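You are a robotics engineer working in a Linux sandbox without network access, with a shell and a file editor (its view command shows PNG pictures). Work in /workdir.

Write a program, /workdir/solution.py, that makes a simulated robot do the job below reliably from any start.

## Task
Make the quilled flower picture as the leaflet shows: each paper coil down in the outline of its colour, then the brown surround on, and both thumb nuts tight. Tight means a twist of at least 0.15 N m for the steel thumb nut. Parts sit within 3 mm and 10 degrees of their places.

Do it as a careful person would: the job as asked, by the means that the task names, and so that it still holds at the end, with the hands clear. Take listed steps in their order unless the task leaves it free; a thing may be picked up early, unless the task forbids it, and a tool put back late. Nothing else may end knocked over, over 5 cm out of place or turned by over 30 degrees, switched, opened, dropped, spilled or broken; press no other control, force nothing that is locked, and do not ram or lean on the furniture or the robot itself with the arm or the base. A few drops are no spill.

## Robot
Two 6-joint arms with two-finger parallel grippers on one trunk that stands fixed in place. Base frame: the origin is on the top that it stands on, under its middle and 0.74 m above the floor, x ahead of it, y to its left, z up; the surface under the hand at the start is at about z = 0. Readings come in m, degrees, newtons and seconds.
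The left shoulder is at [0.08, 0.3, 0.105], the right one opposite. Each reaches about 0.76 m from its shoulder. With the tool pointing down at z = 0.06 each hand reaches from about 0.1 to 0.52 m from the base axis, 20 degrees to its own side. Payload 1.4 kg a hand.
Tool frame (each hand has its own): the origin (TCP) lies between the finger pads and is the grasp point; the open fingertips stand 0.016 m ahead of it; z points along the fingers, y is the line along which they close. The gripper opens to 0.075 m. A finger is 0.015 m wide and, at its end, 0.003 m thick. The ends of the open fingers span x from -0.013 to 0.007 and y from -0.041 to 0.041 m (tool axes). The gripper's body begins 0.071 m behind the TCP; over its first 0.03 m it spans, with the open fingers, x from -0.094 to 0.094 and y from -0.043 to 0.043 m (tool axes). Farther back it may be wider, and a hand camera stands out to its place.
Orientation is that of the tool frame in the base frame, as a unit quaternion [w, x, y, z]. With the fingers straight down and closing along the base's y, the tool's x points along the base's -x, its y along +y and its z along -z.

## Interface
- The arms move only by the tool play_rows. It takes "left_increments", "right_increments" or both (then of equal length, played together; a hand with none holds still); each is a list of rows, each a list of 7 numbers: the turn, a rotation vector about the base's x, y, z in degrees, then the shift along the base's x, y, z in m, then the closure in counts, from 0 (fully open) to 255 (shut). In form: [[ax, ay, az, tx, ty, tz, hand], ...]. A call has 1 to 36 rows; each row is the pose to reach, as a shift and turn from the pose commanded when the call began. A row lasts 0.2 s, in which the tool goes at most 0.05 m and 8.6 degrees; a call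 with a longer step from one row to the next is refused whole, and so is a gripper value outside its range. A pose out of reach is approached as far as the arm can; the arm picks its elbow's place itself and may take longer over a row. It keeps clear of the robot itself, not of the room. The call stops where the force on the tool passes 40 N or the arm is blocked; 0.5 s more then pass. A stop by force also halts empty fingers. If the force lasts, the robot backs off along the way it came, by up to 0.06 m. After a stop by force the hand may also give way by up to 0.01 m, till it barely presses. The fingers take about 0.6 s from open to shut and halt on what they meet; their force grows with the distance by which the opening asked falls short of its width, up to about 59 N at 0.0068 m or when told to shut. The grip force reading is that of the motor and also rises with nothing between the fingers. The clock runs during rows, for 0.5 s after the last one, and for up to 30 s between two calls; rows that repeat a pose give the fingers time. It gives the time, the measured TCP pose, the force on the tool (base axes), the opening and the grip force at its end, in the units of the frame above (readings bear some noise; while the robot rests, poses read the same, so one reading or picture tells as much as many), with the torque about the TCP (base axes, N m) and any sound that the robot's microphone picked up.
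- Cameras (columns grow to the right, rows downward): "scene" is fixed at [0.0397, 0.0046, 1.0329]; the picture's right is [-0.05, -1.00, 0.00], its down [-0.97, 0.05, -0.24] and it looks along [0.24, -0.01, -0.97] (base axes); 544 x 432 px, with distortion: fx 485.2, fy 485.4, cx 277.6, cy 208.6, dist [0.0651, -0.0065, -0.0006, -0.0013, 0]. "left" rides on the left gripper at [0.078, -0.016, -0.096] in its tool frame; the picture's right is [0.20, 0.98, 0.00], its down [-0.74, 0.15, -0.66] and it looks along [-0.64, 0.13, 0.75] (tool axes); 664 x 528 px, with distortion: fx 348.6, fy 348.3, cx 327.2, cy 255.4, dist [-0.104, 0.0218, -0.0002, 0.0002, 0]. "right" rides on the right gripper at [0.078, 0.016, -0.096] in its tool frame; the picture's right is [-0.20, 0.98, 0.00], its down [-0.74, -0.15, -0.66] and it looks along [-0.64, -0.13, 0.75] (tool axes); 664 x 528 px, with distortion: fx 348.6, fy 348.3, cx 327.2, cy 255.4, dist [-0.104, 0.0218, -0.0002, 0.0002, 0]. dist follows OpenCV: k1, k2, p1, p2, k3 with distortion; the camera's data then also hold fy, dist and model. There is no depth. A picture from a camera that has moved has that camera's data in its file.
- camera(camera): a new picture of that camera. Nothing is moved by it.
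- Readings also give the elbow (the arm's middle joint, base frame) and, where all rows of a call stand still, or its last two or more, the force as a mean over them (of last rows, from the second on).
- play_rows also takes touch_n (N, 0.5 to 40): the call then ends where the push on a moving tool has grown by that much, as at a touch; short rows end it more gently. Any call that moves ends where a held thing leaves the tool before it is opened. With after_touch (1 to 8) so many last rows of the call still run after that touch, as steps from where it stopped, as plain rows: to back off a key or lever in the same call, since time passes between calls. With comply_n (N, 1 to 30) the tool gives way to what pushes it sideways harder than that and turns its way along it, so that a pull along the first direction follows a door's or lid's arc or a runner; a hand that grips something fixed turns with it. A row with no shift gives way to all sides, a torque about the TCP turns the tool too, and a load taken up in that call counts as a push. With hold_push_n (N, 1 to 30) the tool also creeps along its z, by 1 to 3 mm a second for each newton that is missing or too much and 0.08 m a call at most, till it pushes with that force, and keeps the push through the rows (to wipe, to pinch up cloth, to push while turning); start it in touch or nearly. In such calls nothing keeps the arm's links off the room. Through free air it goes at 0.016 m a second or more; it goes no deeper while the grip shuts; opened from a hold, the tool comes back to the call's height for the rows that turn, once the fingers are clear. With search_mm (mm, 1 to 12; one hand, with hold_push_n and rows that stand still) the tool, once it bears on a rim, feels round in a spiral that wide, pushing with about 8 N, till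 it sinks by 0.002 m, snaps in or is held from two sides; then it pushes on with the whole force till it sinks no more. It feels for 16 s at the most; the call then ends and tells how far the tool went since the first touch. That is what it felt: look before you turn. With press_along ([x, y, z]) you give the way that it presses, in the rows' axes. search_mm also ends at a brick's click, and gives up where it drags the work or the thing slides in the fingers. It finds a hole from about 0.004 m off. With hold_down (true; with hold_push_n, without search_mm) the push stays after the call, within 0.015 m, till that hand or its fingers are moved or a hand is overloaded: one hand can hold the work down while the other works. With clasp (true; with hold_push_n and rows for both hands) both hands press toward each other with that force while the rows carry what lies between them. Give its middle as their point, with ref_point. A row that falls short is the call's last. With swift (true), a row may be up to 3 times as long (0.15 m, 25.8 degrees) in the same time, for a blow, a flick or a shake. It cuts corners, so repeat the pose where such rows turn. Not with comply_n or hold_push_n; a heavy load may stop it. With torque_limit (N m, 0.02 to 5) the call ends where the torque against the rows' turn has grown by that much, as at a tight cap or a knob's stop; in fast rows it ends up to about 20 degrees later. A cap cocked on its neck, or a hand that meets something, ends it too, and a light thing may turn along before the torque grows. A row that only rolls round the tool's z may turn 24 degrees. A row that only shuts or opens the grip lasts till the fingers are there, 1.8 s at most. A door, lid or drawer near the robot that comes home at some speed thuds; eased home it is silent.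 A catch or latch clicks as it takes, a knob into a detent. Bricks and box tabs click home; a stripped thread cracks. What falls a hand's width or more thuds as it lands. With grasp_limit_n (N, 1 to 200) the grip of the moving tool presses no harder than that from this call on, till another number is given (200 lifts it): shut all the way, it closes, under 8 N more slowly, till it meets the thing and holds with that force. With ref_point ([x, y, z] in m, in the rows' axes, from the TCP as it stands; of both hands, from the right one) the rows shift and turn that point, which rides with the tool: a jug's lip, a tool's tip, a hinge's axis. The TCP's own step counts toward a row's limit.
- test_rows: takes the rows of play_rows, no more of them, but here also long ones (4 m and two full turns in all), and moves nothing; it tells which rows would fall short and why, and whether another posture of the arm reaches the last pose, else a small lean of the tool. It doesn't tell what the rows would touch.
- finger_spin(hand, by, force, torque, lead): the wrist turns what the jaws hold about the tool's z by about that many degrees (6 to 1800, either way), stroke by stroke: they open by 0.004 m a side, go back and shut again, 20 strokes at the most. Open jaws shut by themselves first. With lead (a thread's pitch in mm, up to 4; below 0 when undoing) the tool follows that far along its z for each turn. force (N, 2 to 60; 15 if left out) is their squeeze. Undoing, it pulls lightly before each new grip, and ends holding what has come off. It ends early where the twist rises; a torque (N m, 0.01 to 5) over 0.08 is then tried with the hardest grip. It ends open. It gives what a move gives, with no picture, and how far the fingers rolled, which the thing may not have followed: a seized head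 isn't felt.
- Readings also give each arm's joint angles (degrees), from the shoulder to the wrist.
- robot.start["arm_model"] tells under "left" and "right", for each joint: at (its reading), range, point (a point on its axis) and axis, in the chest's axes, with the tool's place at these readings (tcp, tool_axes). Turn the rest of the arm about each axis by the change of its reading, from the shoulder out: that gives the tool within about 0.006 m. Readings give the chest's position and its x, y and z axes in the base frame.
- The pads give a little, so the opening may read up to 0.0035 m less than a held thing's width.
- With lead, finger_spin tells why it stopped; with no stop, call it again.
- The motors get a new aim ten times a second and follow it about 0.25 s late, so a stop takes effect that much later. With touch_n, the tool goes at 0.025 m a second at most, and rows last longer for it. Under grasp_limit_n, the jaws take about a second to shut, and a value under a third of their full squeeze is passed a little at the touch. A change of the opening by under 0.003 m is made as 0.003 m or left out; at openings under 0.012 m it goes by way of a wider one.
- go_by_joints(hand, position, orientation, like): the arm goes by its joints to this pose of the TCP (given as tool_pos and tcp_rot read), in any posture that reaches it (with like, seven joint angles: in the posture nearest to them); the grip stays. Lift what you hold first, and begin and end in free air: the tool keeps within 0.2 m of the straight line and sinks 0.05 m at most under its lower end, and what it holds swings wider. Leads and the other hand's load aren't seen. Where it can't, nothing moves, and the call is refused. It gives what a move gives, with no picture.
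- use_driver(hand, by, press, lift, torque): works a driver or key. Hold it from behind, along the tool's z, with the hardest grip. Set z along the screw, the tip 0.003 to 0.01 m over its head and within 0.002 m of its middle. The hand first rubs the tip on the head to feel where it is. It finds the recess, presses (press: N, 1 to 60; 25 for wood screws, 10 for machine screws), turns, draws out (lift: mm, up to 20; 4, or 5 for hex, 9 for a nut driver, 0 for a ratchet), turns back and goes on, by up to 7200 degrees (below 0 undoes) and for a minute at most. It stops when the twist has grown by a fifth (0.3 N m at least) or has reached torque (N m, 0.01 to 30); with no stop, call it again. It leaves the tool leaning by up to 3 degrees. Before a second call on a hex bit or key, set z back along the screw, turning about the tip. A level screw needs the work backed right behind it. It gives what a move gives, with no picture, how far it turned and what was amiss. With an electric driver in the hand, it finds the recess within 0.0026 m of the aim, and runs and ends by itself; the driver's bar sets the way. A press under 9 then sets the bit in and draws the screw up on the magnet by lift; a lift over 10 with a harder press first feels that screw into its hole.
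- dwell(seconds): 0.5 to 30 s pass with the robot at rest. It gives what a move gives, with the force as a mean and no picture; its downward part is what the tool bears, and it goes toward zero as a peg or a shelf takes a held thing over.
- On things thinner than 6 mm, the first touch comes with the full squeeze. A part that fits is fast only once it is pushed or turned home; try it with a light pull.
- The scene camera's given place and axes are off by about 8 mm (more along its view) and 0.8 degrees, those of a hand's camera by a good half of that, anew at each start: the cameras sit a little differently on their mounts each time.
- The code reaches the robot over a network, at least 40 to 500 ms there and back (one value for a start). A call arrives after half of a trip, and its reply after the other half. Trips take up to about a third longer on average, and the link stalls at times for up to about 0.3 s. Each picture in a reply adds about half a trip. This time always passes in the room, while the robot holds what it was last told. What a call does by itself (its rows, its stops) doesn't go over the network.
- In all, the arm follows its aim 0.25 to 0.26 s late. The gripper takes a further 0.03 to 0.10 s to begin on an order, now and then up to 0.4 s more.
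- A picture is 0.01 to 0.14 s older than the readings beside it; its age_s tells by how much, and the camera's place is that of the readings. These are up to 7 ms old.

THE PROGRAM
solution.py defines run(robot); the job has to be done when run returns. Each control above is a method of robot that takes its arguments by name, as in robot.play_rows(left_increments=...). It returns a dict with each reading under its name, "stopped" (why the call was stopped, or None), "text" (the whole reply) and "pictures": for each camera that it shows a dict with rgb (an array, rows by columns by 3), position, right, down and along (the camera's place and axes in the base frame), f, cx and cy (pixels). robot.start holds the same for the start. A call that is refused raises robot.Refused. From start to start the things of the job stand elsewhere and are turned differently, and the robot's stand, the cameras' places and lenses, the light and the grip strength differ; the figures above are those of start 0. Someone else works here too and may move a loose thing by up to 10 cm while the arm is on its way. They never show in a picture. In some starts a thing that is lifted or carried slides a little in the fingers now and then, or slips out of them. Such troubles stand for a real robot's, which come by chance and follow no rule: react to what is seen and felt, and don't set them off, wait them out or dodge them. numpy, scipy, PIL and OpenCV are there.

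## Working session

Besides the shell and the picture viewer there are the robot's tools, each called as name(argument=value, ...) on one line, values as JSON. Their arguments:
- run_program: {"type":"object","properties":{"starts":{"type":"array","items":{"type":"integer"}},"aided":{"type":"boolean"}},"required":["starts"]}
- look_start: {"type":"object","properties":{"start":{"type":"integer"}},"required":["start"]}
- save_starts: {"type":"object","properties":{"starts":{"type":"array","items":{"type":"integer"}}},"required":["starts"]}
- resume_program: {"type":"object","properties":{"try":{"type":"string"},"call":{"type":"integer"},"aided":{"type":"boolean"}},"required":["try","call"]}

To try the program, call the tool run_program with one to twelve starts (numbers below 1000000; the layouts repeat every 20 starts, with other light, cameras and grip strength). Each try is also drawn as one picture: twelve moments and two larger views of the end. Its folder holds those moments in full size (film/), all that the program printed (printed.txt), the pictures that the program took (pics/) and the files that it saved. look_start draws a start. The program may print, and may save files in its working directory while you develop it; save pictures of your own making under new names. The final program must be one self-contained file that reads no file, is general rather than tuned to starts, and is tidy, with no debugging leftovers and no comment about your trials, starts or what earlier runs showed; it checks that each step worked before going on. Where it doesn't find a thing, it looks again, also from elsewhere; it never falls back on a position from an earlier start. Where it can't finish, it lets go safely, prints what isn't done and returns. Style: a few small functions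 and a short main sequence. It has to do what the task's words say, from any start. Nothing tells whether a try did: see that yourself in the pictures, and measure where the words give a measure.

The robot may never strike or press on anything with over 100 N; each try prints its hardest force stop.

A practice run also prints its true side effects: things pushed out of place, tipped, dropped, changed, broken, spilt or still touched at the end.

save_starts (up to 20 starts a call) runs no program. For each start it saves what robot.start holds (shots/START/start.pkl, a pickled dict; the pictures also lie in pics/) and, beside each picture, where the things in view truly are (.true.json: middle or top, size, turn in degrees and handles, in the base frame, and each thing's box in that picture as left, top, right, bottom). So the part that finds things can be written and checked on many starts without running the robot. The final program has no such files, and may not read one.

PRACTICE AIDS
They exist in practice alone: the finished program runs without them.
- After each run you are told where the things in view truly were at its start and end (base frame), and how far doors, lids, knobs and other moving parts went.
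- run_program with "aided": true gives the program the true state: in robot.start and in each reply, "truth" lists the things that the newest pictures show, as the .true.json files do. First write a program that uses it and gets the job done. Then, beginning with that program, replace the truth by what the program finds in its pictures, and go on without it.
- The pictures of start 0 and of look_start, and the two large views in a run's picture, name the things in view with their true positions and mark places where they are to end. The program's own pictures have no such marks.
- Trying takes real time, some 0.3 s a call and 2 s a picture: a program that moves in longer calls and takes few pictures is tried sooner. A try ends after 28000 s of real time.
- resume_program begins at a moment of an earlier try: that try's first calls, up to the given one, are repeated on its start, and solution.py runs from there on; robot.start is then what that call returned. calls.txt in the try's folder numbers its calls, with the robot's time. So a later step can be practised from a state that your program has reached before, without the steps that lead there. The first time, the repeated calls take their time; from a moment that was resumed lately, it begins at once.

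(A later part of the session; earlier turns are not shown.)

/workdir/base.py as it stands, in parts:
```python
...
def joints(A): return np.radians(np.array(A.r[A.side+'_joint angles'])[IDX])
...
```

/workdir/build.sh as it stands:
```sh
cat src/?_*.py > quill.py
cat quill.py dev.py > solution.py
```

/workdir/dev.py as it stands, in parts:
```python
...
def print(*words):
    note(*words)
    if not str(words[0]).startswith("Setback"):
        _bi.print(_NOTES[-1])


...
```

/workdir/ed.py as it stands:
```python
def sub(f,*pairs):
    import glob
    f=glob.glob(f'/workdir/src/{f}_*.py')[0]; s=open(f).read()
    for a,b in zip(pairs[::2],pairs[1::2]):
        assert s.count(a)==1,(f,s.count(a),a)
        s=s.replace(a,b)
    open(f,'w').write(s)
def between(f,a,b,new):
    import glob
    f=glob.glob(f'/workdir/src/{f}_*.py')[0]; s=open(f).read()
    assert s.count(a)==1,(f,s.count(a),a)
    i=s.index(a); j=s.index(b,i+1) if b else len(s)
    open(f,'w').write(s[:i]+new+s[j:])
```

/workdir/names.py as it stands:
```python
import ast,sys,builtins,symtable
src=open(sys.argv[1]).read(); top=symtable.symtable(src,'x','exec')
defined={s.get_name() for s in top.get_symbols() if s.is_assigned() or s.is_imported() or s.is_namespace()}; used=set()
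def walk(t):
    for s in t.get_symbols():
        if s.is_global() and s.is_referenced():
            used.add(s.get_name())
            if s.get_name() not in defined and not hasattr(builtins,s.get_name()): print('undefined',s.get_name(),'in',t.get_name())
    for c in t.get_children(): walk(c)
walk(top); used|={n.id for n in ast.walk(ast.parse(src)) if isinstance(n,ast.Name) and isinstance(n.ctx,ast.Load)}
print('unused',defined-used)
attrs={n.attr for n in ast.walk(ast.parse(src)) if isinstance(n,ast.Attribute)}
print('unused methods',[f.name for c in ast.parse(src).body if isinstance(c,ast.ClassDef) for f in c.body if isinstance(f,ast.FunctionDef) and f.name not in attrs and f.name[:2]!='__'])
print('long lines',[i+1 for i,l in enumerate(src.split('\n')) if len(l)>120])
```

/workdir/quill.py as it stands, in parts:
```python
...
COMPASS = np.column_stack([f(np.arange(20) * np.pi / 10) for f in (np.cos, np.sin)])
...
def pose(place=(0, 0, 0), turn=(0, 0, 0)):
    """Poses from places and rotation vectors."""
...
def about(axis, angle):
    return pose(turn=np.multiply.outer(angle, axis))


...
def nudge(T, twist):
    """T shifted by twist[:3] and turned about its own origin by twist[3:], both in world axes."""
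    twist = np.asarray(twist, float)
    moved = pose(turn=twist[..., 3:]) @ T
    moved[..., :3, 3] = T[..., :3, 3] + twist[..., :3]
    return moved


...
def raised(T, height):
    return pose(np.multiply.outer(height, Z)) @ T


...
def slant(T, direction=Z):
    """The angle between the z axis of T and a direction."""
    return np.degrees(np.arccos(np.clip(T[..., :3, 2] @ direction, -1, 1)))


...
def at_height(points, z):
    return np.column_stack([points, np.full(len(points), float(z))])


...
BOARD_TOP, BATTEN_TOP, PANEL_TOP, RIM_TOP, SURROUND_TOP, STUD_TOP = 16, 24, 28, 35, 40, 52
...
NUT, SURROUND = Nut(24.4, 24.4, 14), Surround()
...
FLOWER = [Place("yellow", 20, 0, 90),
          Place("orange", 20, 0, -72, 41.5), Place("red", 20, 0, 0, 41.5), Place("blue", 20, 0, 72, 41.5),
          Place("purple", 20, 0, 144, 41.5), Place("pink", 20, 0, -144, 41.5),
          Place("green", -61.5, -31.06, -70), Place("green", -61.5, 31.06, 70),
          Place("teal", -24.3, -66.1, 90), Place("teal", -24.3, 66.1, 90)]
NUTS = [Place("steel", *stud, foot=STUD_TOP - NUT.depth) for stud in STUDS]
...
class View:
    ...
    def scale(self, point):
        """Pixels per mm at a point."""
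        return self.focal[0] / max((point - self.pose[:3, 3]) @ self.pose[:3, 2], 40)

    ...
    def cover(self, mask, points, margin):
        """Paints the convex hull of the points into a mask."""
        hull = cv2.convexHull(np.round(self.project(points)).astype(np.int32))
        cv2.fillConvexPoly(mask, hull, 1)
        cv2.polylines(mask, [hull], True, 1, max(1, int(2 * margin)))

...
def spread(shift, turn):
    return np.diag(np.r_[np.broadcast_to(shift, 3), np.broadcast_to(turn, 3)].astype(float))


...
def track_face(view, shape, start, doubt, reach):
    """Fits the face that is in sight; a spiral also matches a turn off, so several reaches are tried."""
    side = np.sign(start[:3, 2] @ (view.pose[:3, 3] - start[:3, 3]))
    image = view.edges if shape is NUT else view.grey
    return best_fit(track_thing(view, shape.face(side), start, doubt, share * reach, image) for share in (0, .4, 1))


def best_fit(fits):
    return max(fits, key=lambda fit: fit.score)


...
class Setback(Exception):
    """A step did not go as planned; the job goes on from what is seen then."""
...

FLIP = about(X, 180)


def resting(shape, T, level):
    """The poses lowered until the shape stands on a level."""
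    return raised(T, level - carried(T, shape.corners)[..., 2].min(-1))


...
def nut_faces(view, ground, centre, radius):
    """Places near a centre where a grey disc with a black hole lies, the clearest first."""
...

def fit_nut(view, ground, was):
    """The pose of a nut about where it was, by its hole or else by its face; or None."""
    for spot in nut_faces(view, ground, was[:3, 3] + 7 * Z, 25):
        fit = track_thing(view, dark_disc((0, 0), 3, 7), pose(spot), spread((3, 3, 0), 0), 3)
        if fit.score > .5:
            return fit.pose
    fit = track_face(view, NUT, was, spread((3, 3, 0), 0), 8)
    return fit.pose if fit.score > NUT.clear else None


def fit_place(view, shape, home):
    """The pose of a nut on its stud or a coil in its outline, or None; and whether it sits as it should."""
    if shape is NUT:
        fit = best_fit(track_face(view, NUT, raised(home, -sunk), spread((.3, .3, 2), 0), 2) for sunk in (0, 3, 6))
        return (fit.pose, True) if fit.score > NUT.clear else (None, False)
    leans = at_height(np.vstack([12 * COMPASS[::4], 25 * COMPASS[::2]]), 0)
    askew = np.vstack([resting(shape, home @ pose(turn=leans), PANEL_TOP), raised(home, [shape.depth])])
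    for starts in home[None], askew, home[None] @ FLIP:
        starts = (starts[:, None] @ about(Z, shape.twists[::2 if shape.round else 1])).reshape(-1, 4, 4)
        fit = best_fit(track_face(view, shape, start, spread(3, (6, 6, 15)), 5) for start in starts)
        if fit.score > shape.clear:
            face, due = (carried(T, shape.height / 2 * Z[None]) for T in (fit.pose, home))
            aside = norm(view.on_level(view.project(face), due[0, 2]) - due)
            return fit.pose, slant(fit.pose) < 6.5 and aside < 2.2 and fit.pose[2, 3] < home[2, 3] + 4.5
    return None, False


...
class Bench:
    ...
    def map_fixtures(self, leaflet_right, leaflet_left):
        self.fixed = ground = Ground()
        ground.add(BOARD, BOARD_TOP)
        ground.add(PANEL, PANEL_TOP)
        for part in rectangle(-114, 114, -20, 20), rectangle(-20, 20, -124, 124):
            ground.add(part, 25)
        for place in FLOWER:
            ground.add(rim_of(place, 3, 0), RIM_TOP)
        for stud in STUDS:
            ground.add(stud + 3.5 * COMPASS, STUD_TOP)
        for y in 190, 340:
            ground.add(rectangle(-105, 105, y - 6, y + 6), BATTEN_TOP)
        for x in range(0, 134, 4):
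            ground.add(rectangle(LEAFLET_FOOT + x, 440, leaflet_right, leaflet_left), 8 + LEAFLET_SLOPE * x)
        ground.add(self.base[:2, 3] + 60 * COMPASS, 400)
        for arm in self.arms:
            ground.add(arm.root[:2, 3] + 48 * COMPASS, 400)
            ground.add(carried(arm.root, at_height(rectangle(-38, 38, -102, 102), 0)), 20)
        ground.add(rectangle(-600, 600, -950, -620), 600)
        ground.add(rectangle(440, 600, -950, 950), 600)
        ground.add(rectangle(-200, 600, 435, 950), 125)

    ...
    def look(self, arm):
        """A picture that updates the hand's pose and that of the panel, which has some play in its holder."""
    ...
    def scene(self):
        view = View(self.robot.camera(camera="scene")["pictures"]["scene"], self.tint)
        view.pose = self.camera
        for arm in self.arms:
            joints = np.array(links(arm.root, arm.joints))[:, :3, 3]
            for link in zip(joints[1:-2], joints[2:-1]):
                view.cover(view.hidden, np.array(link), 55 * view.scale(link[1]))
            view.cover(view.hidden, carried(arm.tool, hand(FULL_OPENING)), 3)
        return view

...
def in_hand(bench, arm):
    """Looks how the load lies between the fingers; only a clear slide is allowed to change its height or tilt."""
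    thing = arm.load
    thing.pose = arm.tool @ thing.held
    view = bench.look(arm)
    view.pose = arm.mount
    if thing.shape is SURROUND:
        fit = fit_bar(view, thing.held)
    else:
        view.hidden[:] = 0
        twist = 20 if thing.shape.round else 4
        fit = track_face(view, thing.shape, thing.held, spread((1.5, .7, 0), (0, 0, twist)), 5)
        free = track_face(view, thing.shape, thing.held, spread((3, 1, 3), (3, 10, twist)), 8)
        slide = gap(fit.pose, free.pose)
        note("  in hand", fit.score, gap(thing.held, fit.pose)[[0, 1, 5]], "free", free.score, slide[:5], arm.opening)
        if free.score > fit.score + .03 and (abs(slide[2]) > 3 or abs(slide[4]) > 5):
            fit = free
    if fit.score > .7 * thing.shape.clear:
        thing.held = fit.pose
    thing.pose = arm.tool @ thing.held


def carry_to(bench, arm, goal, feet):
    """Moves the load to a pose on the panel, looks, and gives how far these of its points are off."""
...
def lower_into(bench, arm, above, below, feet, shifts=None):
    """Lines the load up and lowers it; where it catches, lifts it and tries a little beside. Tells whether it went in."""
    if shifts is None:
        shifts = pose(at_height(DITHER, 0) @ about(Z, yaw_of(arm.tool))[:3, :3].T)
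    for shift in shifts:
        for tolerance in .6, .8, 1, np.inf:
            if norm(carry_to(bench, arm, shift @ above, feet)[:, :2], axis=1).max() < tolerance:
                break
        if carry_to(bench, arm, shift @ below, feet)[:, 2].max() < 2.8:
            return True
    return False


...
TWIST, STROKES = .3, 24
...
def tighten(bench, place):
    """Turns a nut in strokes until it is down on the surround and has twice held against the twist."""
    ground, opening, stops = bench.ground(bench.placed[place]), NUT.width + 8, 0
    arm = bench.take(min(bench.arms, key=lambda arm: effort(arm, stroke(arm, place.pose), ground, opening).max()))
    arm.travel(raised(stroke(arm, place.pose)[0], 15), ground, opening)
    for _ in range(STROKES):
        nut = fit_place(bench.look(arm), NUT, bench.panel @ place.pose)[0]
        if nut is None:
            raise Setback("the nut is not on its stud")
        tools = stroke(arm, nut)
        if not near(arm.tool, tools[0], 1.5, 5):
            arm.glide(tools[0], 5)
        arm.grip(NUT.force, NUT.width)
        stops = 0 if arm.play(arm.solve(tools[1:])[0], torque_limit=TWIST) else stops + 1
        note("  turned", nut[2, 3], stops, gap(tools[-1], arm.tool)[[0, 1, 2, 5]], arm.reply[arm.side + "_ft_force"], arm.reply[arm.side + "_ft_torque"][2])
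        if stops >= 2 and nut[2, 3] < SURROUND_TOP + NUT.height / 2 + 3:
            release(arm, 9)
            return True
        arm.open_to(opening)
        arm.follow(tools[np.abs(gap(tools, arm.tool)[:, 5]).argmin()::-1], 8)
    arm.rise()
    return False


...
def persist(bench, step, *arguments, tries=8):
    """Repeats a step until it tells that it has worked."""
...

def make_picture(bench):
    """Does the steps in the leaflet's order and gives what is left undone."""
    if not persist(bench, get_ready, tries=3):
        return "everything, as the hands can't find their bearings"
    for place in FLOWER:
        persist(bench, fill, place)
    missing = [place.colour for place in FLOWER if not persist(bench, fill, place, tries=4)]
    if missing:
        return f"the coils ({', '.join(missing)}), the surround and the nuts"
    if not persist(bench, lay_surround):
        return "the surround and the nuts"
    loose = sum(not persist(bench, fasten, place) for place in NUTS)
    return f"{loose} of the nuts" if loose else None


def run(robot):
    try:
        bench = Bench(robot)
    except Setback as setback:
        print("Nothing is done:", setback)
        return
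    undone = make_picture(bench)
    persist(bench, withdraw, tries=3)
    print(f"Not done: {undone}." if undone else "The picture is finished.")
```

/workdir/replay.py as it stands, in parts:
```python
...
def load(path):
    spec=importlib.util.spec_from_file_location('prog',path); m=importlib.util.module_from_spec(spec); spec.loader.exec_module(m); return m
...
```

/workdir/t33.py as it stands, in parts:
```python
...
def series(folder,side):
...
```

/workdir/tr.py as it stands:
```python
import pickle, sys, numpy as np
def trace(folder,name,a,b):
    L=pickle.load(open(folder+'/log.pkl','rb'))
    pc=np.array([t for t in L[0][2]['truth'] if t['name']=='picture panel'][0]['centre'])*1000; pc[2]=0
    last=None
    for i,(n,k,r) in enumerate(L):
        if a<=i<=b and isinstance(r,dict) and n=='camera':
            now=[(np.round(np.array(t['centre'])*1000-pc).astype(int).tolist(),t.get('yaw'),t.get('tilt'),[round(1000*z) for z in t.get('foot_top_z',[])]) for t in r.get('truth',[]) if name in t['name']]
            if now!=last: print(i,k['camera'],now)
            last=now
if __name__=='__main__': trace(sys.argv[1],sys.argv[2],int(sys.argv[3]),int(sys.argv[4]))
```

View /workdir/v/a.png

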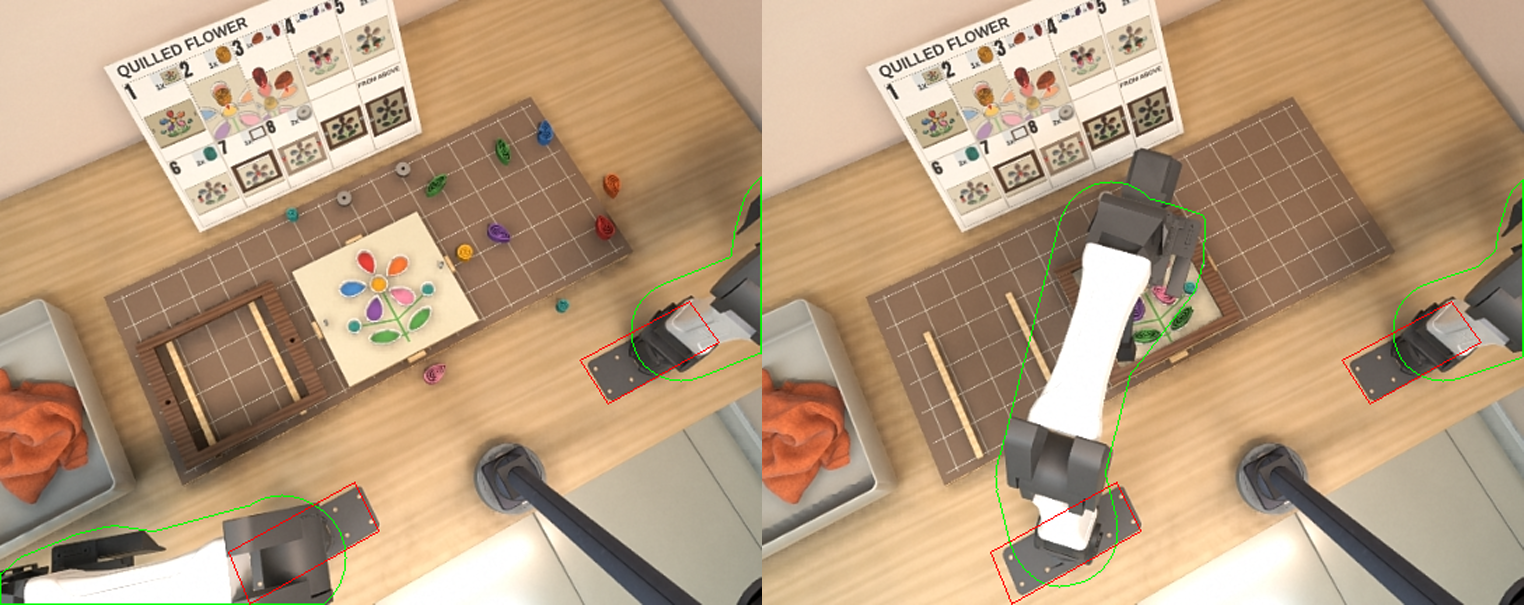

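```bash
cd /workdir && python - <<'EOF'
from ed import *
sub('e','''            for link in zip(joints[1:-2], joints[2:-1]):
                view.cover(view.hidden, np.array(link), 55 * view.scale(link[1]))
''','''            for i, radius in (2, 55), (3, 55), (4, 95):
                view.cover(view.hidden, joints[i:i + 2], radius * view.scale(joints[i]))
''')
sub('d','''FLIP = about(X, 180)
''','''FLIP = about(X, 180)
LEANS = pose(turn=at_height(np.vstack([12 * COMPASS[::4], 25 * COMPASS[::2]]), 0))
''','''    leans = at_height(np.vstack([12 * COMPASS[::4], 25 * COMPASS[::2]]), 0)
    askew = np.vstack([resting(shape, home @ pose(turn=leans), PANEL_TOP), raised(home, [shape.depth])])
''','''    askew = np.vstack([resting(shape, home @ LEANS, PANEL_TOP), raised(home, [shape.depth])])
''')
between('d','def fit_nut','def fit_place','''def fit_nut(view, ground, was):
    """The pose of a nut that lies flat or leans about where it was, or None."""
    spots = sorted(nut_faces(view, ground, was[:3, 3] + 7 * Z, 25), key=lambda spot: norm(spot - was[:3, 3]))
    for start in pose(spots + [was[:3, 3]]):
        fit = track_face(view, NUT, start, spread((3, 3, 0), 0), 8)
        if fit.score < .78:
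            fit = best_fit(track_face(view, NUT, start @ lean, spread(4, (10, 10, 0)), 8) for lean in LEANS)
        if fit.score > NUT.clear:
            return fit.pose
    return None


''')
sub('g','''        free = track_face(view, thing.shape, thing.held, spread((3, 1, 3), (3, 10, twist)), 8)
''','''        pitches = np.outer([0] if fit.score > .75 else [0, 14, -14, 28, -28], np.r_[0, 0, 0, Y])
        free = best_fit(track_face(view, thing.shape, nudge(thing.held, pitch), spread((3, 1, 3), (3, 10, twist)), 8)
                        for pitch in pitches)
''','''        if carry_to(bench, arm, shift @ below, feet)[:, 2].max() < 2.8:
            return True
''','''        off = carry_to(bench, arm, shift @ below, feet)
        if off[:, 2].max() < 2.8 and norm(off[:, :2], axis=1).max() < 3.2 and slant(arm.load.pose) < 8:
            return True
''','''    for _ in range(STROKES):
        nut = fit_place(bench.look(arm), NUT, bench.panel @ place.pose)[0]
        if nut is None:
            raise Setback("the nut is not on its stud")
''','''    nut = place.pose
    for _ in range(STROKES):
        seen = fit_place(bench.look(arm), NUT, bench.panel @ place.pose)[0]
        nut = nut if seen is None else seen
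''','NUT.height / 2 + 3:','NUT.height / 2 + 2.5:')
between('g','def make_picture','def run(robot)','''def missing_coils(bench):
    """Sees to each coil in turn and gives the colours of those that are not in place."""
    return [place.colour for place in FLOWER if not persist(bench, fill, place)]


def make_picture(bench):
    """Does the steps in the leaflet's order and gives what is left undone."""
    if not persist(bench, get_ready, tries=3):
        return ["everything, as the hands can't find their bearings"]
    missing = missing_coils(bench) and missing_coils(bench)
    if missing:
        return missing + ["the surround", "the nuts"]
    if not persist(bench, lay_surround):
        return ["the surround", "the nuts"]
    loose = ["a nut" for place in NUTS if not persist(bench, fasten, place)]
    return missing_coils(bench) + loose


''')
sub('g','''print(f"Not done: {undone}." if undone''','''print(f"Not done: {', '.join(undone)}." if undone''',
'''    """Sees to each coil in turn and gives the colours of those that are not in place."""
    return [place.colour for place in FLOWER''','''    """Sees to each coil in turn and names those that are not in place."""
    return [f"a {place.colour} coil" for place in FLOWER''')
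EOF
sh build.sh; python names.py quill.py
```

```text
undefined note in fit_surround
undefined note in fit_bar
undefined note in inspect
undefined note in approach
undefined note in pick
undefined note in in_hand
undefined note in carry_to
undefined note in bring
undefined note in lift_surround
undefined note in tighten
unused set()
unused methods []
long lines [168, 599, 802, 870, 1126, 1137, 1181, 1190, 1465, 1495, 1605]
```

```bash
cd /workdir && python - <<'EOF'
from ed import *
sub('g','''    missing = missing_coils(bench) and missing_coils(bench)
''','''    for place in FLOWER:
        persist(bench, fill, place)
    missing = missing_coils(bench)
''','''"""Sees to each coil in turn and names those that are not in place."""''','''"""Checks each coil, puts it right if need be, and names those that are not in place."""''',
'''for place in FLOWER if not persist(bench, fill, place)]''','''for place in FLOWER if not persist(bench, fill, place, tries=5)]''')
EOF
sh build.sh
```

```text
(no output)
```

run_program(starts=[2,3,4,5], aided=true)

```text
start 2: the program ran to its end; ended at 966 s after 412 calls; force stops 0; side effects: none; picture: runs/015_start2/film.png
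truly, at the start (base frame, m): centre coil middle [0.179, -0.087, 0.025], turned 81.0 degrees; petal coil middle [0.129, -0.168, 0.009], turned -91.0 degrees; petal coil middle [0.291, -0.196, 0.025], turned -147.0 degrees; petal coil middle [0.25, -0.071, 0.025], turned 175.0 degrees; petal coil middle [0.487, -0.208, 0.025], turned 53.0 degrees; petal coil middle [0.442, -0.298, 0.025], turned -170.0 degrees; leaf coil middle [0.408, -0.134, 0.025], turned -131.0 degrees; bud coil middle [0.211, -0.331, 0.009], turned 0.0 degrees; leaf coil middle [0.306, -0.308, 0.025], turned 45.0 degrees; bud coil middle [0.443, -0.012, 0.025], turned -120.0 degrees; picture surround middle [0.285, 0.35, 0.03], turned -90.0 degrees; steel thumb nut middle [0.351, -0.084, 0.023], turned 41.0 degrees; steel thumb nut middle [0.479, 0.19, 0.023], turned 132.0 degrees; quilling board middle [0.33, 0.085, 0.013], turned -90.0 degrees; picture panel middle [0.285, 0.085, 0.034], turned -90.0 degrees; quilling leaflet middle [0.613, 0.1, 0.133], turned -90.0 degrees
truly, at the end (base frame, m): centre coil middle [0.305, 0.086, 0.037], turned 153.0 degrees; petal coil middle [0.072, -0.161, 0.009], turned -82.0 degrees; petal coil middle [0.318, 0.046, 0.037], turned -71.0 degrees; petal coil middle [0.272, 0.061, 0.037], turned -144.0 degrees; petal coil middle [0.272, 0.11, 0.037], turned 144.0 degrees; petal coil middle [0.318, 0.125, 0.037], turned 72.0 degrees; leaf coil middle [0.225, 0.055, 0.037], turned -70.0 degrees; bud coil middle [0.261, 0.152, 0.037], turned -129.0 degrees; leaf coil middle [0.224, 0.117, 0.037], turned 70.0 degrees; bud coil middle [0.261, 0.02, 0.037], turned 146.0 degrees; picture surround middle [0.285, 0.35, 0.03], turned -90.0 degrees; steel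 thumb nut middle [0.351, -0.084, 0.023], turned 41.0 degrees; steel thumb nut middle [0.479, 0.19, 0.023], turned 132.0 degrees; orange t-shirt middle [0.344, 0.657, 0.038], its own corners (two of the hem, then the upper outer ends) [[0.3, 0.672, 0.005], [0.355, 0.675, 0.005], [0.443, 0.676, 0.005], [0.299, 0.605, 0.005]], the middle of its top edge [0.374, 0.655, 0.061], 19% lying open; grey shirt tray middle [0.35, 0.665, 0.043], turned -90.0 degrees; picture panel middle [0.285, 0.086, 0.034], turned -90.0 degrees
[77] Setback: the red part is not where it was
[86] Setback: the left arm stopped: out of reach
[91] Setback: the left arm stopped: out of reach
[95] Setback: the left arm stopped: out of reach
[102] Setback: the right arm stopped: out of reach
[107] Setback: the right arm stopped: out of reach
[112] Setback: the right arm stopped: out of reach
[118] Setback: the left arm stopped: out of reach
[412] Not done: a red coil, the surround, the nuts.
[412] cpu 49 robot time 965.5

start 3: the program ran to its end; ended at 1566 s after 808 calls; force stops 0; side effects: none; picture: runs/015_start3/film.png
truly, at the start (base frame, m): centre coil middle [0.201, -0.134, 0.009], turned 80.0 degrees; petal coil middle [0.252, -0.31, 0.025], turned 46.0 degrees; petal coil middle [0.462, -0.364, 0.025], turned 89.0 degrees; petal coil middle [0.198, -0.021, 0.009], turned -92.0 degrees; petal coil middle [0.334, -0.224, 0.025], turned 90.0 degrees; petal coil middle [0.542, -0.282, 0.025], turned 19.0 degrees; leaf coil middle [0.53, 0.035, 0.025], turned -77.0 degrees; bud coil middle [0.2, -0.216, 0.009], turned 7.0 degrees; leaf coil middle [0.49, -0.21, 0.025], turned -126.0 degrees; bud coil middle [0.532, -0.152, 0.025], turned 100.0 degrees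; picture surround middle [0.335, 0.3, 0.03], turned -90.0 degrees; steel thumb nut middle [0.483, -0.101, 0.023], turned -154.0 degrees; steel thumb nut middle [0.531, 0.121, 0.023], turned -106.0 degrees; quilling board middle [0.38, 0.035, 0.013], turned -90.0 degrees; picture panel middle [0.335, 0.035, 0.034], turned -90.0 degrees; orange t-shirt middle [0.394, 0.607, 0.038], its own corners (two of the hem, then the upper outer ends) [[0.35, 0.622, 0.005], [0.405, 0.625, 0.005], [0.493, 0.626, 0.005], [0.349, 0.555, 0.005]], the middle of its top edge [0.424, 0.605, 0.061], 19% lying open
truly, at the end (base frame, m): centre coil middle [0.354, 0.034, 0.037], turned -123.0 degrees; petal coil middle [0.396, 0.035, 0.037], turned 1.0 degrees; petal coil middle [0.368, -0.004, 0.037], turned -71.0 degrees; petal coil middle [0.321, 0.01, 0.037], turned -143.0 degrees; petal coil middle [0.321, 0.059, 0.037], turned 145.0 degrees; petal coil middle [0.366, 0.074, 0.037], turned 73.0 degrees; leaf coil middle [0.273, 0.003, 0.037], turned -69.0 degrees; bud coil middle [0.311, -0.032, 0.037], turned 44.0 degrees; leaf coil middle [0.273, 0.064, 0.037], turned -109.0 degrees; bud coil middle [0.309, 0.1, 0.037], turned 105.0 degrees; picture surround middle [0.334, 0.035, 0.034], turned -89.0 degrees; steel thumb nut middle [0.336, -0.068, 0.047], turned -75.0 degrees; steel thumb nut middle [0.333, 0.138, 0.047], turned -95.0 degrees; orange t-shirt middle [0.394, 0.607, 0.038], its own corners (two of the hem, then the upper outer ends) [[0.35, 0.622, 0.005], [0.405, 0.625, 0.005], [0.493, 0.626, 0.005], [0.349, 0.555, 0.005]], the middle of its top edge [0.424, 0.605, 0.061], 19% lying open; grey shirt tray middle [0.4, 0.615, 0.043], turned -90.0 degrees
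[302] Setback: keeps catching
[554] Setback: the left arm stopped: stopped in row 8 (left hand): the held thing left the tool; the commanded
[568] Setback: the part isn't properly between the fingers
[570] Setback: the left arm stopped: stopped in row 3 (left hand): the held thing left the tool; the commanded
[706] Setback: the right arm stopped: stopped in row 13 (right hand): the held thing left the tool; the comman
[720] Setback: the right arm stopped: stopped in row 14 (right hand): the held thing left the tool; the comman
[741] Setback: the right arm stopped: stopped in row 10 (right hand): the held thing left the tool; the comman
[755] Setback: the right arm stopped: stopped in row 10 (right hand): the held thing left the tool; the comman
[808] The picture is finished.
[808] cpu 49 robot time 1566.3

start 4: the program ran to its end; ended at 1142 s after 673 calls; force stops 0; side effects: none; picture: runs/015_start4/film.png
truly, at the start (base frame, m): centre coil middle [0.178, -0.007, 0.009], turned 70.0 degrees; petal coil middle [0.225, -0.348, 0.025], turned -6.0 degrees; petal coil middle [0.496, -0.216, 0.025], turned -153.0 degrees; petal coil middle [0.192, -0.136, 0.009], turned -71.0 degrees; petal coil middle [0.345, -0.218, 0.025], turned -147.0 degrees; petal coil middle [0.358, -0.349, 0.025], turned 78.0 degrees; leaf coil middle [0.414, -0.167, 0.025], turned 47.0 degrees; bud coil middle [0.183, -0.25, 0.009], turned -106.0 degrees; leaf coil middle [0.501, -0.347, 0.025], turned -50.0 degrees; bud coil middle [0.513, -0.011, 0.025], turned 120.0 degrees; picture surround middle [0.335, 0.3, 0.03], turned -90.0 degrees; steel thumb nut middle [0.515, -0.09, 0.023], turned 2.0 degrees; steel thumb nut middle [0.473, 0.141, 0.023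], turned 71.0 degrees; quilling board middle [0.38, 0.035, 0.013], turned -90.0 degrees; picture panel middle [0.335, 0.035, 0.034], turned -90.0 degrees; orange t-shirt middle [0.394, 0.607, 0.038], its own corners (two of the hem, then the upper outer ends) [[0.35, 0.622, 0.005], [0.405, 0.625, 0.005], [0.493, 0.626, 0.005], [0.349, 0.555, 0.005]], the middle of its top edge [0.424, 0.605, 0.061], 19% lying open
truly, at the end (base frame, m): centre coil middle [0.354, 0.035, 0.037], turned 138.0 degrees; petal coil middle [0.396, 0.034, 0.037], turned 0.0 degrees; petal coil middle [0.366, -0.005, 0.037], turned -73.0 degrees; petal coil middle [0.32, 0.011, 0.037], turned -145.0 degrees; petal coil middle [0.321, 0.06, 0.037], turned 143.0 degrees; petal coil middle [0.368, 0.074, 0.037], turned 71.0 degrees; leaf coil middle [0.272, 0.005, 0.037], turned 109.0 degrees; bud coil middle [0.312, 0.102, 0.037], turned -134.0 degrees; leaf coil middle [0.274, 0.067, 0.037], turned 70.0 degrees; bud coil middle [0.309, -0.03, 0.037], turned 96.0 degrees; picture surround middle [0.335, 0.036, 0.034], turned -91.0 degrees; steel thumb nut middle [0.332, -0.068, 0.047], turned -126.0 degrees; steel thumb nut middle [0.336, 0.138, 0.047], turned -57.0 degrees; grey shirt tray middle [0.4, 0.615, 0.043], turned -90.0 degrees
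[283] Setback: keeps catching
[366] Setback: the surround is not where it was
[673] The picture is finished.
[673] cpu 47 robot time 1141.7

start 5: the program ran to its end; ended at 1310 s after 841 calls; force stops 0; side effects: none; picture: runs/015_start5/film.png
truly, at the start (base frame, m): centre coil middle [0.199, -0.158, 0.009], turned -169.0 degrees; petal coil middle [0.185, -0.324, 0.009], turned -140.0 degrees; petal coil middle [0.41, -0.379, 0.011], turned 162.0 degrees; petal coil middle [0.264, -0.146, 0.025], turned -153.0 degrees; petal coil middle [0.357, -0.355, 0.025], turned 117.0 degrees; petal coil middle [0.34, -0.21, 0.025], turned 170.0 degrees; leaf coil middle [0.44, -0.179, 0.025], turned -77.0 degrees; bud coil middle [0.188, -0.234, 0.009], turned -75.0 degrees; leaf coil middle [0.48, -0.319, 0.025], turned -144.0 degrees; bud coil middle [0.505, -0.058, 0.025], turned 147.0 degrees; picture surround middle [0.335, 0.3, 0.03], turned -90.0 degrees; steel thumb nut middle [0.528, -0.102, 0.023], turned 30.0 degrees; steel thumb nut middle [0.472, 0.114, 0.023], turned -165.0 degrees; quilling board middle [0.38, 0.035, 0.013], turned -90.0 degrees; picture panel middle [0.335, 0.035, 0.034], turned -90.0 degrees; orange t-shirt middle [0.394, 0.607, 0.038], its own corners (two of the hem, then the upper outer ends) [[0.35, 0.622, 0.005], [0.405, 0.625, 0.005], [0.493, 0.626, 0.005], [0.349, 0.555, 0.005]], the middle of its top edge [0.424, 0.605, 0.061], 19% lying open
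truly, at the end (base frame, m): centre coil middle [0.356, 0.036, 0.037], turned 146.0 degrees; petal coil middle [0.398, 0.035, 0.037], turned 0.0 degrees; petal coil middle [0.368, -0.004, 0.037], turned -72.0 degrees; petal coil middle [0.322, 0.012, 0.037], turned -145.0 degrees; petal coil middle [0.322, 0.061, 0.037], turned 144.0 degrees; petal coil middle [0.369, 0.075, 0.037], turned 72.0 degrees; leaf coil middle [0.275, 0.005, 0.037], turned -71.0 degrees; bud coil middle [0.312, 0.102, 0.037], turned 167.0 degrees; leaf coil middle [0.275, 0.068, 0.037], turned -109.0 degrees; bud coil middle [0.312, -0.03, 0.037], turned 178.0 degrees; picture surround middle [0.336, 0.036, 0.034], turned -90.0 degrees; steel thumb nut middle [0.335, -0.067, 0.047], turned -23.0 degrees; steel thumb nut middle [0.336, 0.139, 0.047], turned 172.0 degrees; orange t-shirt middle [0.394, 0.607, 0.038], its own corners (two of the hem, then the upper outer ends) [[0.35, 0.622, 0.005], [0.405, 0.625, 0.005], [0.493, 0.626, 0.005], [0.349, 0.555, 0.005]], the middle of its top edge [0.424, 0.605, 0.061], 19% lying open; grey shirt tray middle [0.4, 0.615, 0.043], turned -90.0 degrees
[110] Setback: the left arm stopped: out of reach
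[702] Setback: keeps catching
[841] The picture is finished.
[841] cpu 54 robot time 1309.8
```

```bash
cd /workdir; sed -n '/^\[5[0-9]\]/,/^\[13[0-9]\]/p' runs/015_start2/notes.txt | cut -c1-160 | head -50; python tr.py runs/015_start2 petal 0 100 | cut -c1-330; python t33.py runs/015_start2 left 84 91
```

```text
[50]   close 1.0 [ 0.   0.1  0.   0.3 -0.4  0.1]
[50] orange right final [   5.5 -281.7   24.6] 0 tilt 0
[53]   gripped [-0.   0.1 -0.3] [ 0.2 -0.2 -0.2]
[55]   in hand 1.0 [-0.7 -0.2  0.1] free 1.0 [-0.5 -0.1  0.4  0.4 -1.2] 23.2
[57]   in hand 1.0 [ 0.  0. -0.] free 1.0 [-0.5 -0.1  0.4  0.2 -1.2] 23.2
[57]    off 46.0 [-0.9  0.  -0.9] [-0.8  0.1 -0.9] [1.5, 3.2, 0.3]
[59]   in hand 1.0 [ 0. -0.  0.] free 1.0 [-0.6 -0.1  0.4  0.2 -1.2] 23.2
[59]    off 46.0 [-0.8  0.  -0.9] [-0.8  0.  -0.8] [1.8, 4.0, 0.6]
[61]   in hand 1.0 [-0.  0.  0.] free 1.0 [-0.7 -0.1  0.5  0.2 -1.3] 23.2
[61]    off 46.0 [-0.3  0.1 -0.5] [-0.3  0.1 -0.5] [-0.7, -0.6, -1.5]
[63]   in hand 1.0 [ 0.  -0.   0.1] free 1.0 [-0.5 -0.1  0.4  0.4 -1.2] 23.2
[63]    off 36.5 [ 0.  -0.6  1.3] [ 0.1 -0.6  1.3] [1.3, 2.3, 1.4]
[67] inspect orange True [ 0.  -0.4  0. ] 0.87
[75]   close 0.0 [0. 0. 0. 0. 0. 0.]
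[77] Setback: the red part is not where it was
[86] Setback: the left arm stopped: out of reach
[91] Setback: the left arm stopped: out of reach
[95] Setback: the left arm stopped: out of reach
[102] Setback: the right arm stopped: out of reach
[107] Setback: the right arm stopped: out of reach
[112] Setback: the right arm stopped: out of reach
[118] Setback: the left arm stopped: out of reach
[125]   close 1.0 [-0.1 -0.1  0.2 -0.1 -0.4  0. ]
[125] blue right relay [ 157.3 -384.1   24.9] 0 tilt 0
[129]   gripped [-0.3  0.2 -0.8] [-0.4 -0.1 -0.6]
[142]   close 0.99 [ 0.2 -0.1  0.1  0.1 -0.2  0. ]
[142] blue left final [-65.4 -88.7  36.4] 0 tilt 0
[146]   gripped [-0.1 -0.8 -0.2] [ 0.2  0.2 -0.6]
[149]   in hand 0.97 [-0.1  0.2  0.2] free 0.97 [-0.1  0.   0.1 -0.1 -0.3] 22.8
[151]   in hand 0.97 [ 0. -0. -0.] free 0.97 [-0.1  0.   0.1 -0.2 -0.3] 22.8
[151]    off 46.0 [ 0.4 -0.2 -0.1] [ 0.4 -0.2 -0.1] [0.5, -0.8, 1.6]
[153]   in hand 0.97 [-0.  -0.   0.1] free 0.97 [-0.   0.   0.  -0.1 -0.2] 22.8
[153]    off 36.5 [0.  0.1 0.4] [0.1 0.1 0.4] [-0.1, -0.2, 2.9]
[157] inspect blue True [-0.2  0.1  0.5] 1.97
[164]   close 1.0 [ 0.1 -0.   0.   0.3  0.2 -0.1]
[164] purple right final [ 202.6 -293.8   24.8] 0 tilt 10
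[168]   gripped [0.2 0.4 0. ] [ 0.3 -0.2  0.1]
[171]   in hand 0.97 [ 0.2 -0.2 -0. ] free 0.97 [ 0.   0.  -0.1 -0.1 -0. ] 23.0
[173]   in hand 0.99 [-0.  0.  0.] free 0.99 [ 0.   0.  -0.1 -0.1  0. ] 23.0
[173]    off 46.0 [ 0.2 -0.3 -0.2] [ 0.2 -0.3 -0.3] [-0.8, -2.7, -1.1]
[175]   in hand 0.99 [ 0.  -0.   0.2] free 0.99 [ 0.2  0.  -0.3 -0.  -0.3] 23.0
[175]    off 36.5 [ 0.2 -0.2  0.1] [ 0.3 -0.1  0.1] [-0.5, -1.4, 0.6]
[179] inspect purple True [ 0.2 -0.5  0.4] 1.1
[186]   close 0.98 [-0.1 -0.1  0.   0.1 -0.1 -0.1]
[186] pink left final [ -35.6 -156.4   24.5] 0 tilt 0
[190]   gripped [ 0.3 -0.7 -0.5] [ 0.6  0.1 -0.1]
[192]   in hand 0.98 [-0.1  0.1  0.4] free 0.98 [-0.1  0.1  0.  -0.8 -0.3] 23.0
[194]   in hand 0.98 [-0. -0. -0.] free 0.98 [ 0.   0.1 -0.1 -0.7 -0.2] 23.0
[194]    off 46.0 [ 0.  -0.3 -0.2] [-0.1 -0.2 -0.2] [-0.8, 1.5, 0.2]
[196]   in hand 0.98 [ 0.  0. -0.] free 0.98 [ 0.   0.1 -0.1 -0.7 -0.2] 23.0
3 scene [([-156, -253, 9], -91.0, 0, [0, 17]), ([6, -281, 25], -147.0, 0, [16, 33]), ([-35, -156, 25], 175.0, 0, [16, 33]), ([202, -293, 25], 53.0, 0, [16, 33]), ([157, -383, 25], -170.0, 0, [16, 33])]
53 right [([-156, -253, 9], -91.0, 0, [0, 17]), ([7, -281, 25], -147.0, 0, [16, 33]), ([-35, -156, 25], 175.0, 0, [16, 33]), ([202, -293, 25], 53.0, 0, [16, 33]), ([157, -383, 25], -170.0, 0, [16, 33])]
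55 right [([-156, -253, 9], -91.0, 0, [0, 17]), ([33, -37, 55], -72.0, 0, [47, 64]), ([-35, -156, 25], 175.0, 0, [16, 33]), ([202, -293, 25], 53.0, 0, [16, 33]), ([157, -383, 25], -170.0, 0, [16, 33])]
57 right [([-156, -253, 9], -91.0, 0, [0, 17]), ([32, -39, 45], -72.0, 0, [36, 54]), ([-35, -156, 25], 175.0, 0, [16, 33]), ([202, -293, 25], 53.0, 0, [16, 33]), ([157, -383, 25], -170.0, 0, [16, 33])]
61 right [([-156, -253, 9], -91.0, 0, [0, 17]), ([32, -39, 45], -72.0, 0, [37, 54]), ([-35, -156, 25], 175.0, 0, [16, 33]), ([202, -293, 25], 53.0, 0, [16, 33]), ([157, -383, 25], -170.0, 0, [16, 33])]
63 right [([-156, -253, 9], -91.0, 0, [0, 17]), ([33, -40, 38], -72.0, 1, [29, 46]), ([-35, -156, 25], 175.0, 0, [16, 33]), ([202, -293, 25], 53.0, 0, [16, 33]), ([157, -383, 25], -170.0, 0, [16, 33])]
67 right [([-156, -253, 9], -91.0, 0, [0, 17]), ([33, -40, 37], -72.0, 0, [28, 45]), ([-35, -156, 25], 175.0, 0, [16, 33]), ([202, -293, 25], 53.0, 0, [16, 33]), ([157, -383, 25], -170.0, 0, [16, 33])]
75 left [([-213, -246, 9], -82.0, 0, [0, 17]), ([33, -40, 37], -72.0, 0, [28, 45]), ([-35, -156, 25], 175.0, 0, [16, 33]), ([202, -293, 25], 53.0, 0, [16, 33]), ([157, -383, 25], -170.0, 0, [16, 33])]
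85 dcmd [  5.15  -1.04  -3.1    8.51   0.44 -70.9 ] dread [  5.12  -1.05  -3.05   8.21   0.53 -70.81] err [-0.02 -0.06  0.11 -0.16  0.11  0.07] [-0.4 -0.3  0. ]
86 dcmd [  3.26   1.78   9.89  -5.72  -0.05 -49.39] dread [  3.46  -0.58   6.18  -1.49   0.2  -49.2 ] err [ 0.19 -2.42 -3.6   4.07  0.36  0.27] [ 0.4  0.3 34.8]
88 dcmd [-5.29 -1.26 -3.22 -1.54 -2.03 64.94] dread [-4.68  1.62 -8.16  2.05 -0.41 64.91] err [ 0.8   0.46 -8.54  7.66  1.99  0.24] [ 0.5  0.5 34.3]
89 dcmd [ -3.89  -1.34   7.49 -11.79   0.09  54.9 ] dread [-4.17 -0.71  6.2  -9.54 -0.29 54.93] err [ 0.51  1.08 -9.83  9.91  1.61  0.27] [-0.3  1.6 34.2]
91 dcmd [-1.74  3.85  1.01  4.31  1.81 49.65] dread [-2.12  2.13 -3.28  9.12 -0.25 49.32] err [  0.13  -0.63 -14.12  14.72  -0.45  -0.07] [ 2.4  0.2 67.2]
```

```bash
cd /workdir && cat t33.py; grep -n -B3 -A6 "^\[110\]" runs/015_start5/notes.txt | cut -c1-160;  python t33.py runs/015_start5 left 108 111
```

```text
import pickle, sys, numpy as np, quill as q
from scipy.spatial.transform import Rotation as R
np.set_printoptions(suppress=True,linewidth=220,precision=2)
def series(folder,side):
    L=pickle.load(open(folder+'/log.pkl','rb')); root=q.pose((60,300*(1 if side=='left' else -1),105)); out=[]
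    def read(r):
        w,x,y,z=r[side+'_tcp_rot']; return q.pose(1000*np.array(r[side+'_tool_pos']),R.from_quat([x,y,z,w]).as_rotvec(degrees=True))
    def J(r):
        j=np.delete(r[side+'_joint angles'],2)
        return j*(-1,1,1,1,-1,-1)+(0,0,0,0,180,0) if side=='left' else j
    cmd=read(L[0][2])
    for i,(n,k,r) in enumerate(L):
        if n=='play_rows' and side+'_increments' in k and isinstance(r,dict):
            rows=np.array(k[side+'_increments']); C=q.nudge(cmd,np.c_[rows[:,3:6]*1000,rows[:,:3]])
            path=q.joints_for(np.linalg.inv(root)@np.r_[cmd[None],C])[0]; cmd=C[-1]
            rd=read(r); out.append((i,path,q.joints_for(np.linalg.inv(root)@rd)[0],q.gap(cmd,rd),np.array(r[side+'_ft_force']),J(r)))
            if r['stopped']: cmd=rd
    return out
if __name__=='__main__':
    S=series(sys.argv[1],sys.argv[2]); last=None
    for i,path,rd,g,f,j in S:
        if int(sys.argv[3])<=i<=int(sys.argv[4]):
            print(i,'dcmd',path[-1]-path[0],'dread',rd-last if last is not None else None,'err',rd-path[-1],g[:3].round(1))
        last=rd
31-[104]   in hand 0.96 [-0.  0. -0.] free 0.96 [-0.3  0.1  0.3 -0.5 -0.5] 23.1
32-[104]    off 36.5 [-0.7  0.1  0.4] [-0.7  0.1  0.4] [-3.6, 3.6, -0.2]
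33-[108] inspect orange True [-0.3 -0.2 -0.2] 0.81
34:[110] Setback: the left arm stopped: out of reach
35-[119]   close 1.0 [-0.5  0.1  0.6  0.4 -1.1  0.1]
36-[119] red right relay [-151.7 -359.8    9.1] 0 tilt 10
37-[123]   gripped [ 0.1  0.2 -1.1] [0. 0. 0.]
38-[135]   close 0.98 [-0.1 -0.1  0.   0.1 -0.5 -0.5]
39-[135] red left final [-79.8 -75.6  36.5] 0 tilt 0
40-[139]   gripped [-0.1 -1.6  3.1] [-0.3 -0.2  0.2]
110 dcmd [-34.49  10.15  -5.53 -40.88  -2.22  -1.12] dread [-33.69  10.87 -13.2  -33.    -2.13  -1.03] err [ 0.71  1.27 -8.53  8.42  0.13  0.24] [ 6.7  5.9 24. ]
```

```bash
cd /workdir && cat > t57.py <<'EOF'
import sys,re
from t33 import *
import glob
for folder in sys.argv[1:]:
    L=pickle.load(open(folder+'/log.pkl','rb'))
    for side in ('left','right'):
        for i,path,rd,g,f,j in series(folder,side):
            if 'out of reach' in L[i][2]['text']:
                t=[l for l in L[i][2]['text'].split('\n') if 'out of reach' in l][0]
                row=re.search(r'row (\d+)',t); k=int(row.group(1)) if row else -1
                print(folder[5:],i,side,'cmd',path[min(k,len(path)-1)].round(),'got',j.round(),'pos',np.round(np.array(L[i][2][side+'_tool_pos'])*1000),t[:150])
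EOF
python t57.py runs/015_start2 runs/015_start5 | head -30
```

```text
015_start2 86 left cmd [-84.  43.  59.  76.  89. -94.] got [-84.  43.  58.  78.  89. -94.] pos [  73. -165.   75.] left hand out of reach, approached as far as the arm can: row 12 (row 12: the arm would meet the robot's body; short by 0.012 m and 1.0 degrees)
015_start2 91 left cmd [-95.  44.  65.  66.  88.  75.] got [-94.  46.  52.  79.  88.  75.] pos [  73. -164.   77.] left hand out of reach, approached as far as the arm can: row 15 (row 15: the arm would meet the robot's body; short by 0.008 m and 0.0 degrees)
015_start2 95 left cmd [-81.  44.  71.  63. 119.  89.] got [-81.  43.  57.  78. 119.  89.] pos [  88. -160.   76.] left hand out of reach, approached as far as the arm can: row 13 (row 13: the arm would meet the robot's body; short by 0.005 m and 0.0 degrees)
015_start2 118 left cmd [-72.  53.  73.  57. 118. -84.] got [-72.  48.  58.  79. 118. -82.] pos [  84. -159.   73.] left hand out of reach, approached as far as the arm can: row 19 (row 19: the arm would meet the robot's body; short by 0.005 m and 0.0 degrees)
015_start2 373 left cmd [-97.  50.  78.  49.  58. -96.] got [-97.  44.  55.  80.  58. -96.] pos [  56. -166.   79.] left hand out of reach, approached as far as the arm can: row 14 (row 14: the arm would meet the robot's body; short by 0.008 m and 0.0 degrees)
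015_start2 379 left cmd [-91.  53.  77.  50.  98. 104.] got [-90.  43.  55.  81.  98. 104.] pos [  79. -164.   77.] left hand out of reach, approached as far as the arm can: row 8 (row 8: the arm would meet the robot's body; short by 0.004 m and 0.0 degrees)
015_start2 383 left cmd [-90.  62.  73.  40.  98.  56.] got [-90.  44.  55.  74.  97.  55.] pos [  76. -158.   66.] left hand out of reach, approached as far as the arm can: row 10 (row 10: the arm would meet the robot's body; short by 0.013 m and 0.0 degrees)
015_start2 395 left cmd [-92.  58.  77.  35.  90.  26.] got [-91.  45.  47.  77.  88.  26.] pos [  75. -161.   99.] left hand out of reach, approached as far as the arm can: row 14 (row 14: the arm would meet the other arm; short by 0.008 m and 1.0 degrees)
015_start2 102 right cmd [ 59. -18. 135.  70.  83.  51.] got [ 59. -18. 133.  72.  83.  51.] pos [  79. -162.   77.] right hand out of reach, approached as far as the arm can: row 18 (row 18: the arm would meet the robot's body; short by 0.007 m and 0.0 degrees)
015_start2 107 right cmd [103. -29. 147.  61.  91. -84.] got [103. -31. 138.  72.  91. -84.] pos [  76. -160.   76.] right hand out of reach, approached as far as the arm can: row 12 (row 12: the arm would meet the robot's body; short by 0.004 m and 0.0 degrees)
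015_start2 112 right cmd [ 96. -26. 154.  51. 110.  88.] got [ 94. -32. 137.  73. 110.  87.] pos [  65. -160.   77.] right hand out of reach, approached as far as the arm can: row 13 (row 13: the arm would meet the robot's body; short by 0.005 m and 0.0 degrees)
015_start2 270 right cmd [ 23.  -1. 150.  51. 127. 122.] got [ 21. -17. 131.  84. 127. 118.] pos [ 215. -314.   87.] right hand out of reach, approached as far as the arm can: row 17 (row 17: joint 6 at its end (1 is at the shoulder); short by 0.007 m and 1.0 degrees
015_start2 274 right cmd [ 25.  12. 154.  35. 127. 125.] got [ 21. -17. 131.  84. 127. 118.] pos [ 215. -314.   87.] right hand out of reach, approached as far as the arm can: row 17 (row 17: joint 6 at its end (1 is at the shoulder); short by 0.008 m and 2.0 degrees
015_start2 278 right cmd [ 27.  28. 155.  20. 128. 128.] got [ 22. -18. 131.  84. 127. 118.] pos [ 215. -313.   86.] right hand out of reach, approached as far as the arm can: row 17 (row 17: joint 6 at its end (1 is at the shoulder); short by 0.007 m and 1.0 degrees
015_start2 282 right cmd [ 28.  44. 151.   9. 128. 131.] got [ 20. -17. 131.  84. 127. 117.] pos [ 215. -315.   89.] right hand out of reach, approached as far as the arm can: row 17 (row 17: joint 6 at its end (1 is at the shoulder); short by 0.008 m and 1.0 degrees
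015_start2 286 right cmd [ 31.  62. 145.  -2. 129. 133.] got [ 21. -18. 133.  82. 128. 117.] pos [ 216. -315.   81.] right hand out of reach, approached as far as the arm can: row 18 (row 18: joint 6 at its end (1 is at the shoulder); short by 0.011 m and 0.0 degrees
015_start2 390 right cmd [ 76.  74. 144. -42.  92.  48.] got [ 72. -20. 137.  64.  91.  41.] pos [  76. -159.   55.] right hand out of reach, approached as far as the arm can: row 20 (row 20: the arm would meet the robot's body; short by 0.007 m and 0.0 degrees)
015_start5 110 left cmd [-81.  53.  40.  39.  89.  -3.] got [-80.  53.  39.  41.  89.  -3.] pos [ 167. -314.  120.] left hand out of reach, approached as far as the arm can: row 15 (row 15: the arm would meet the other arm; short by 0.008 m and 1.0 degrees)
```

```bash
cd /workdir && cat > solution.py <<'EOF'
import numpy as np, pickle
from scipy.spatial.transform import Rotation as R
def run(robot):
    out=[]
    r=robot.start
    up=[[0,0,0,0,0,0,120]]*3
    r=robot.play_rows(left_increments=up,right_increments=up)
    p=np.array(r['right_tool_pos'])
    first=True
    for yaw in (0,90):
      for x in (0,.03,.06,.09,.12,.15):
        for y in (-.19,-.16,-.13,-.10,-.07):
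            rows=[[0,0,yaw*.5,.3-p[0],-.15-p[1],0,120],[0,0,yaw,x-p[0],y-p[1],.12-p[2],120]]+[[0,0,yaw,x-p[0],y-p[1],z-p[2],120] for z in np.arange(.10,.015,-.01)]
            try: t=robot.test_rows(right_increments=rows)
            except robot.Refused as e: t=str(e)
            if first: print(t); first=False
            out.append((yaw,x,y,t))
    pickle.dump(out,open('out.pkl','wb'))
EOF
```

```text
(no output)
```

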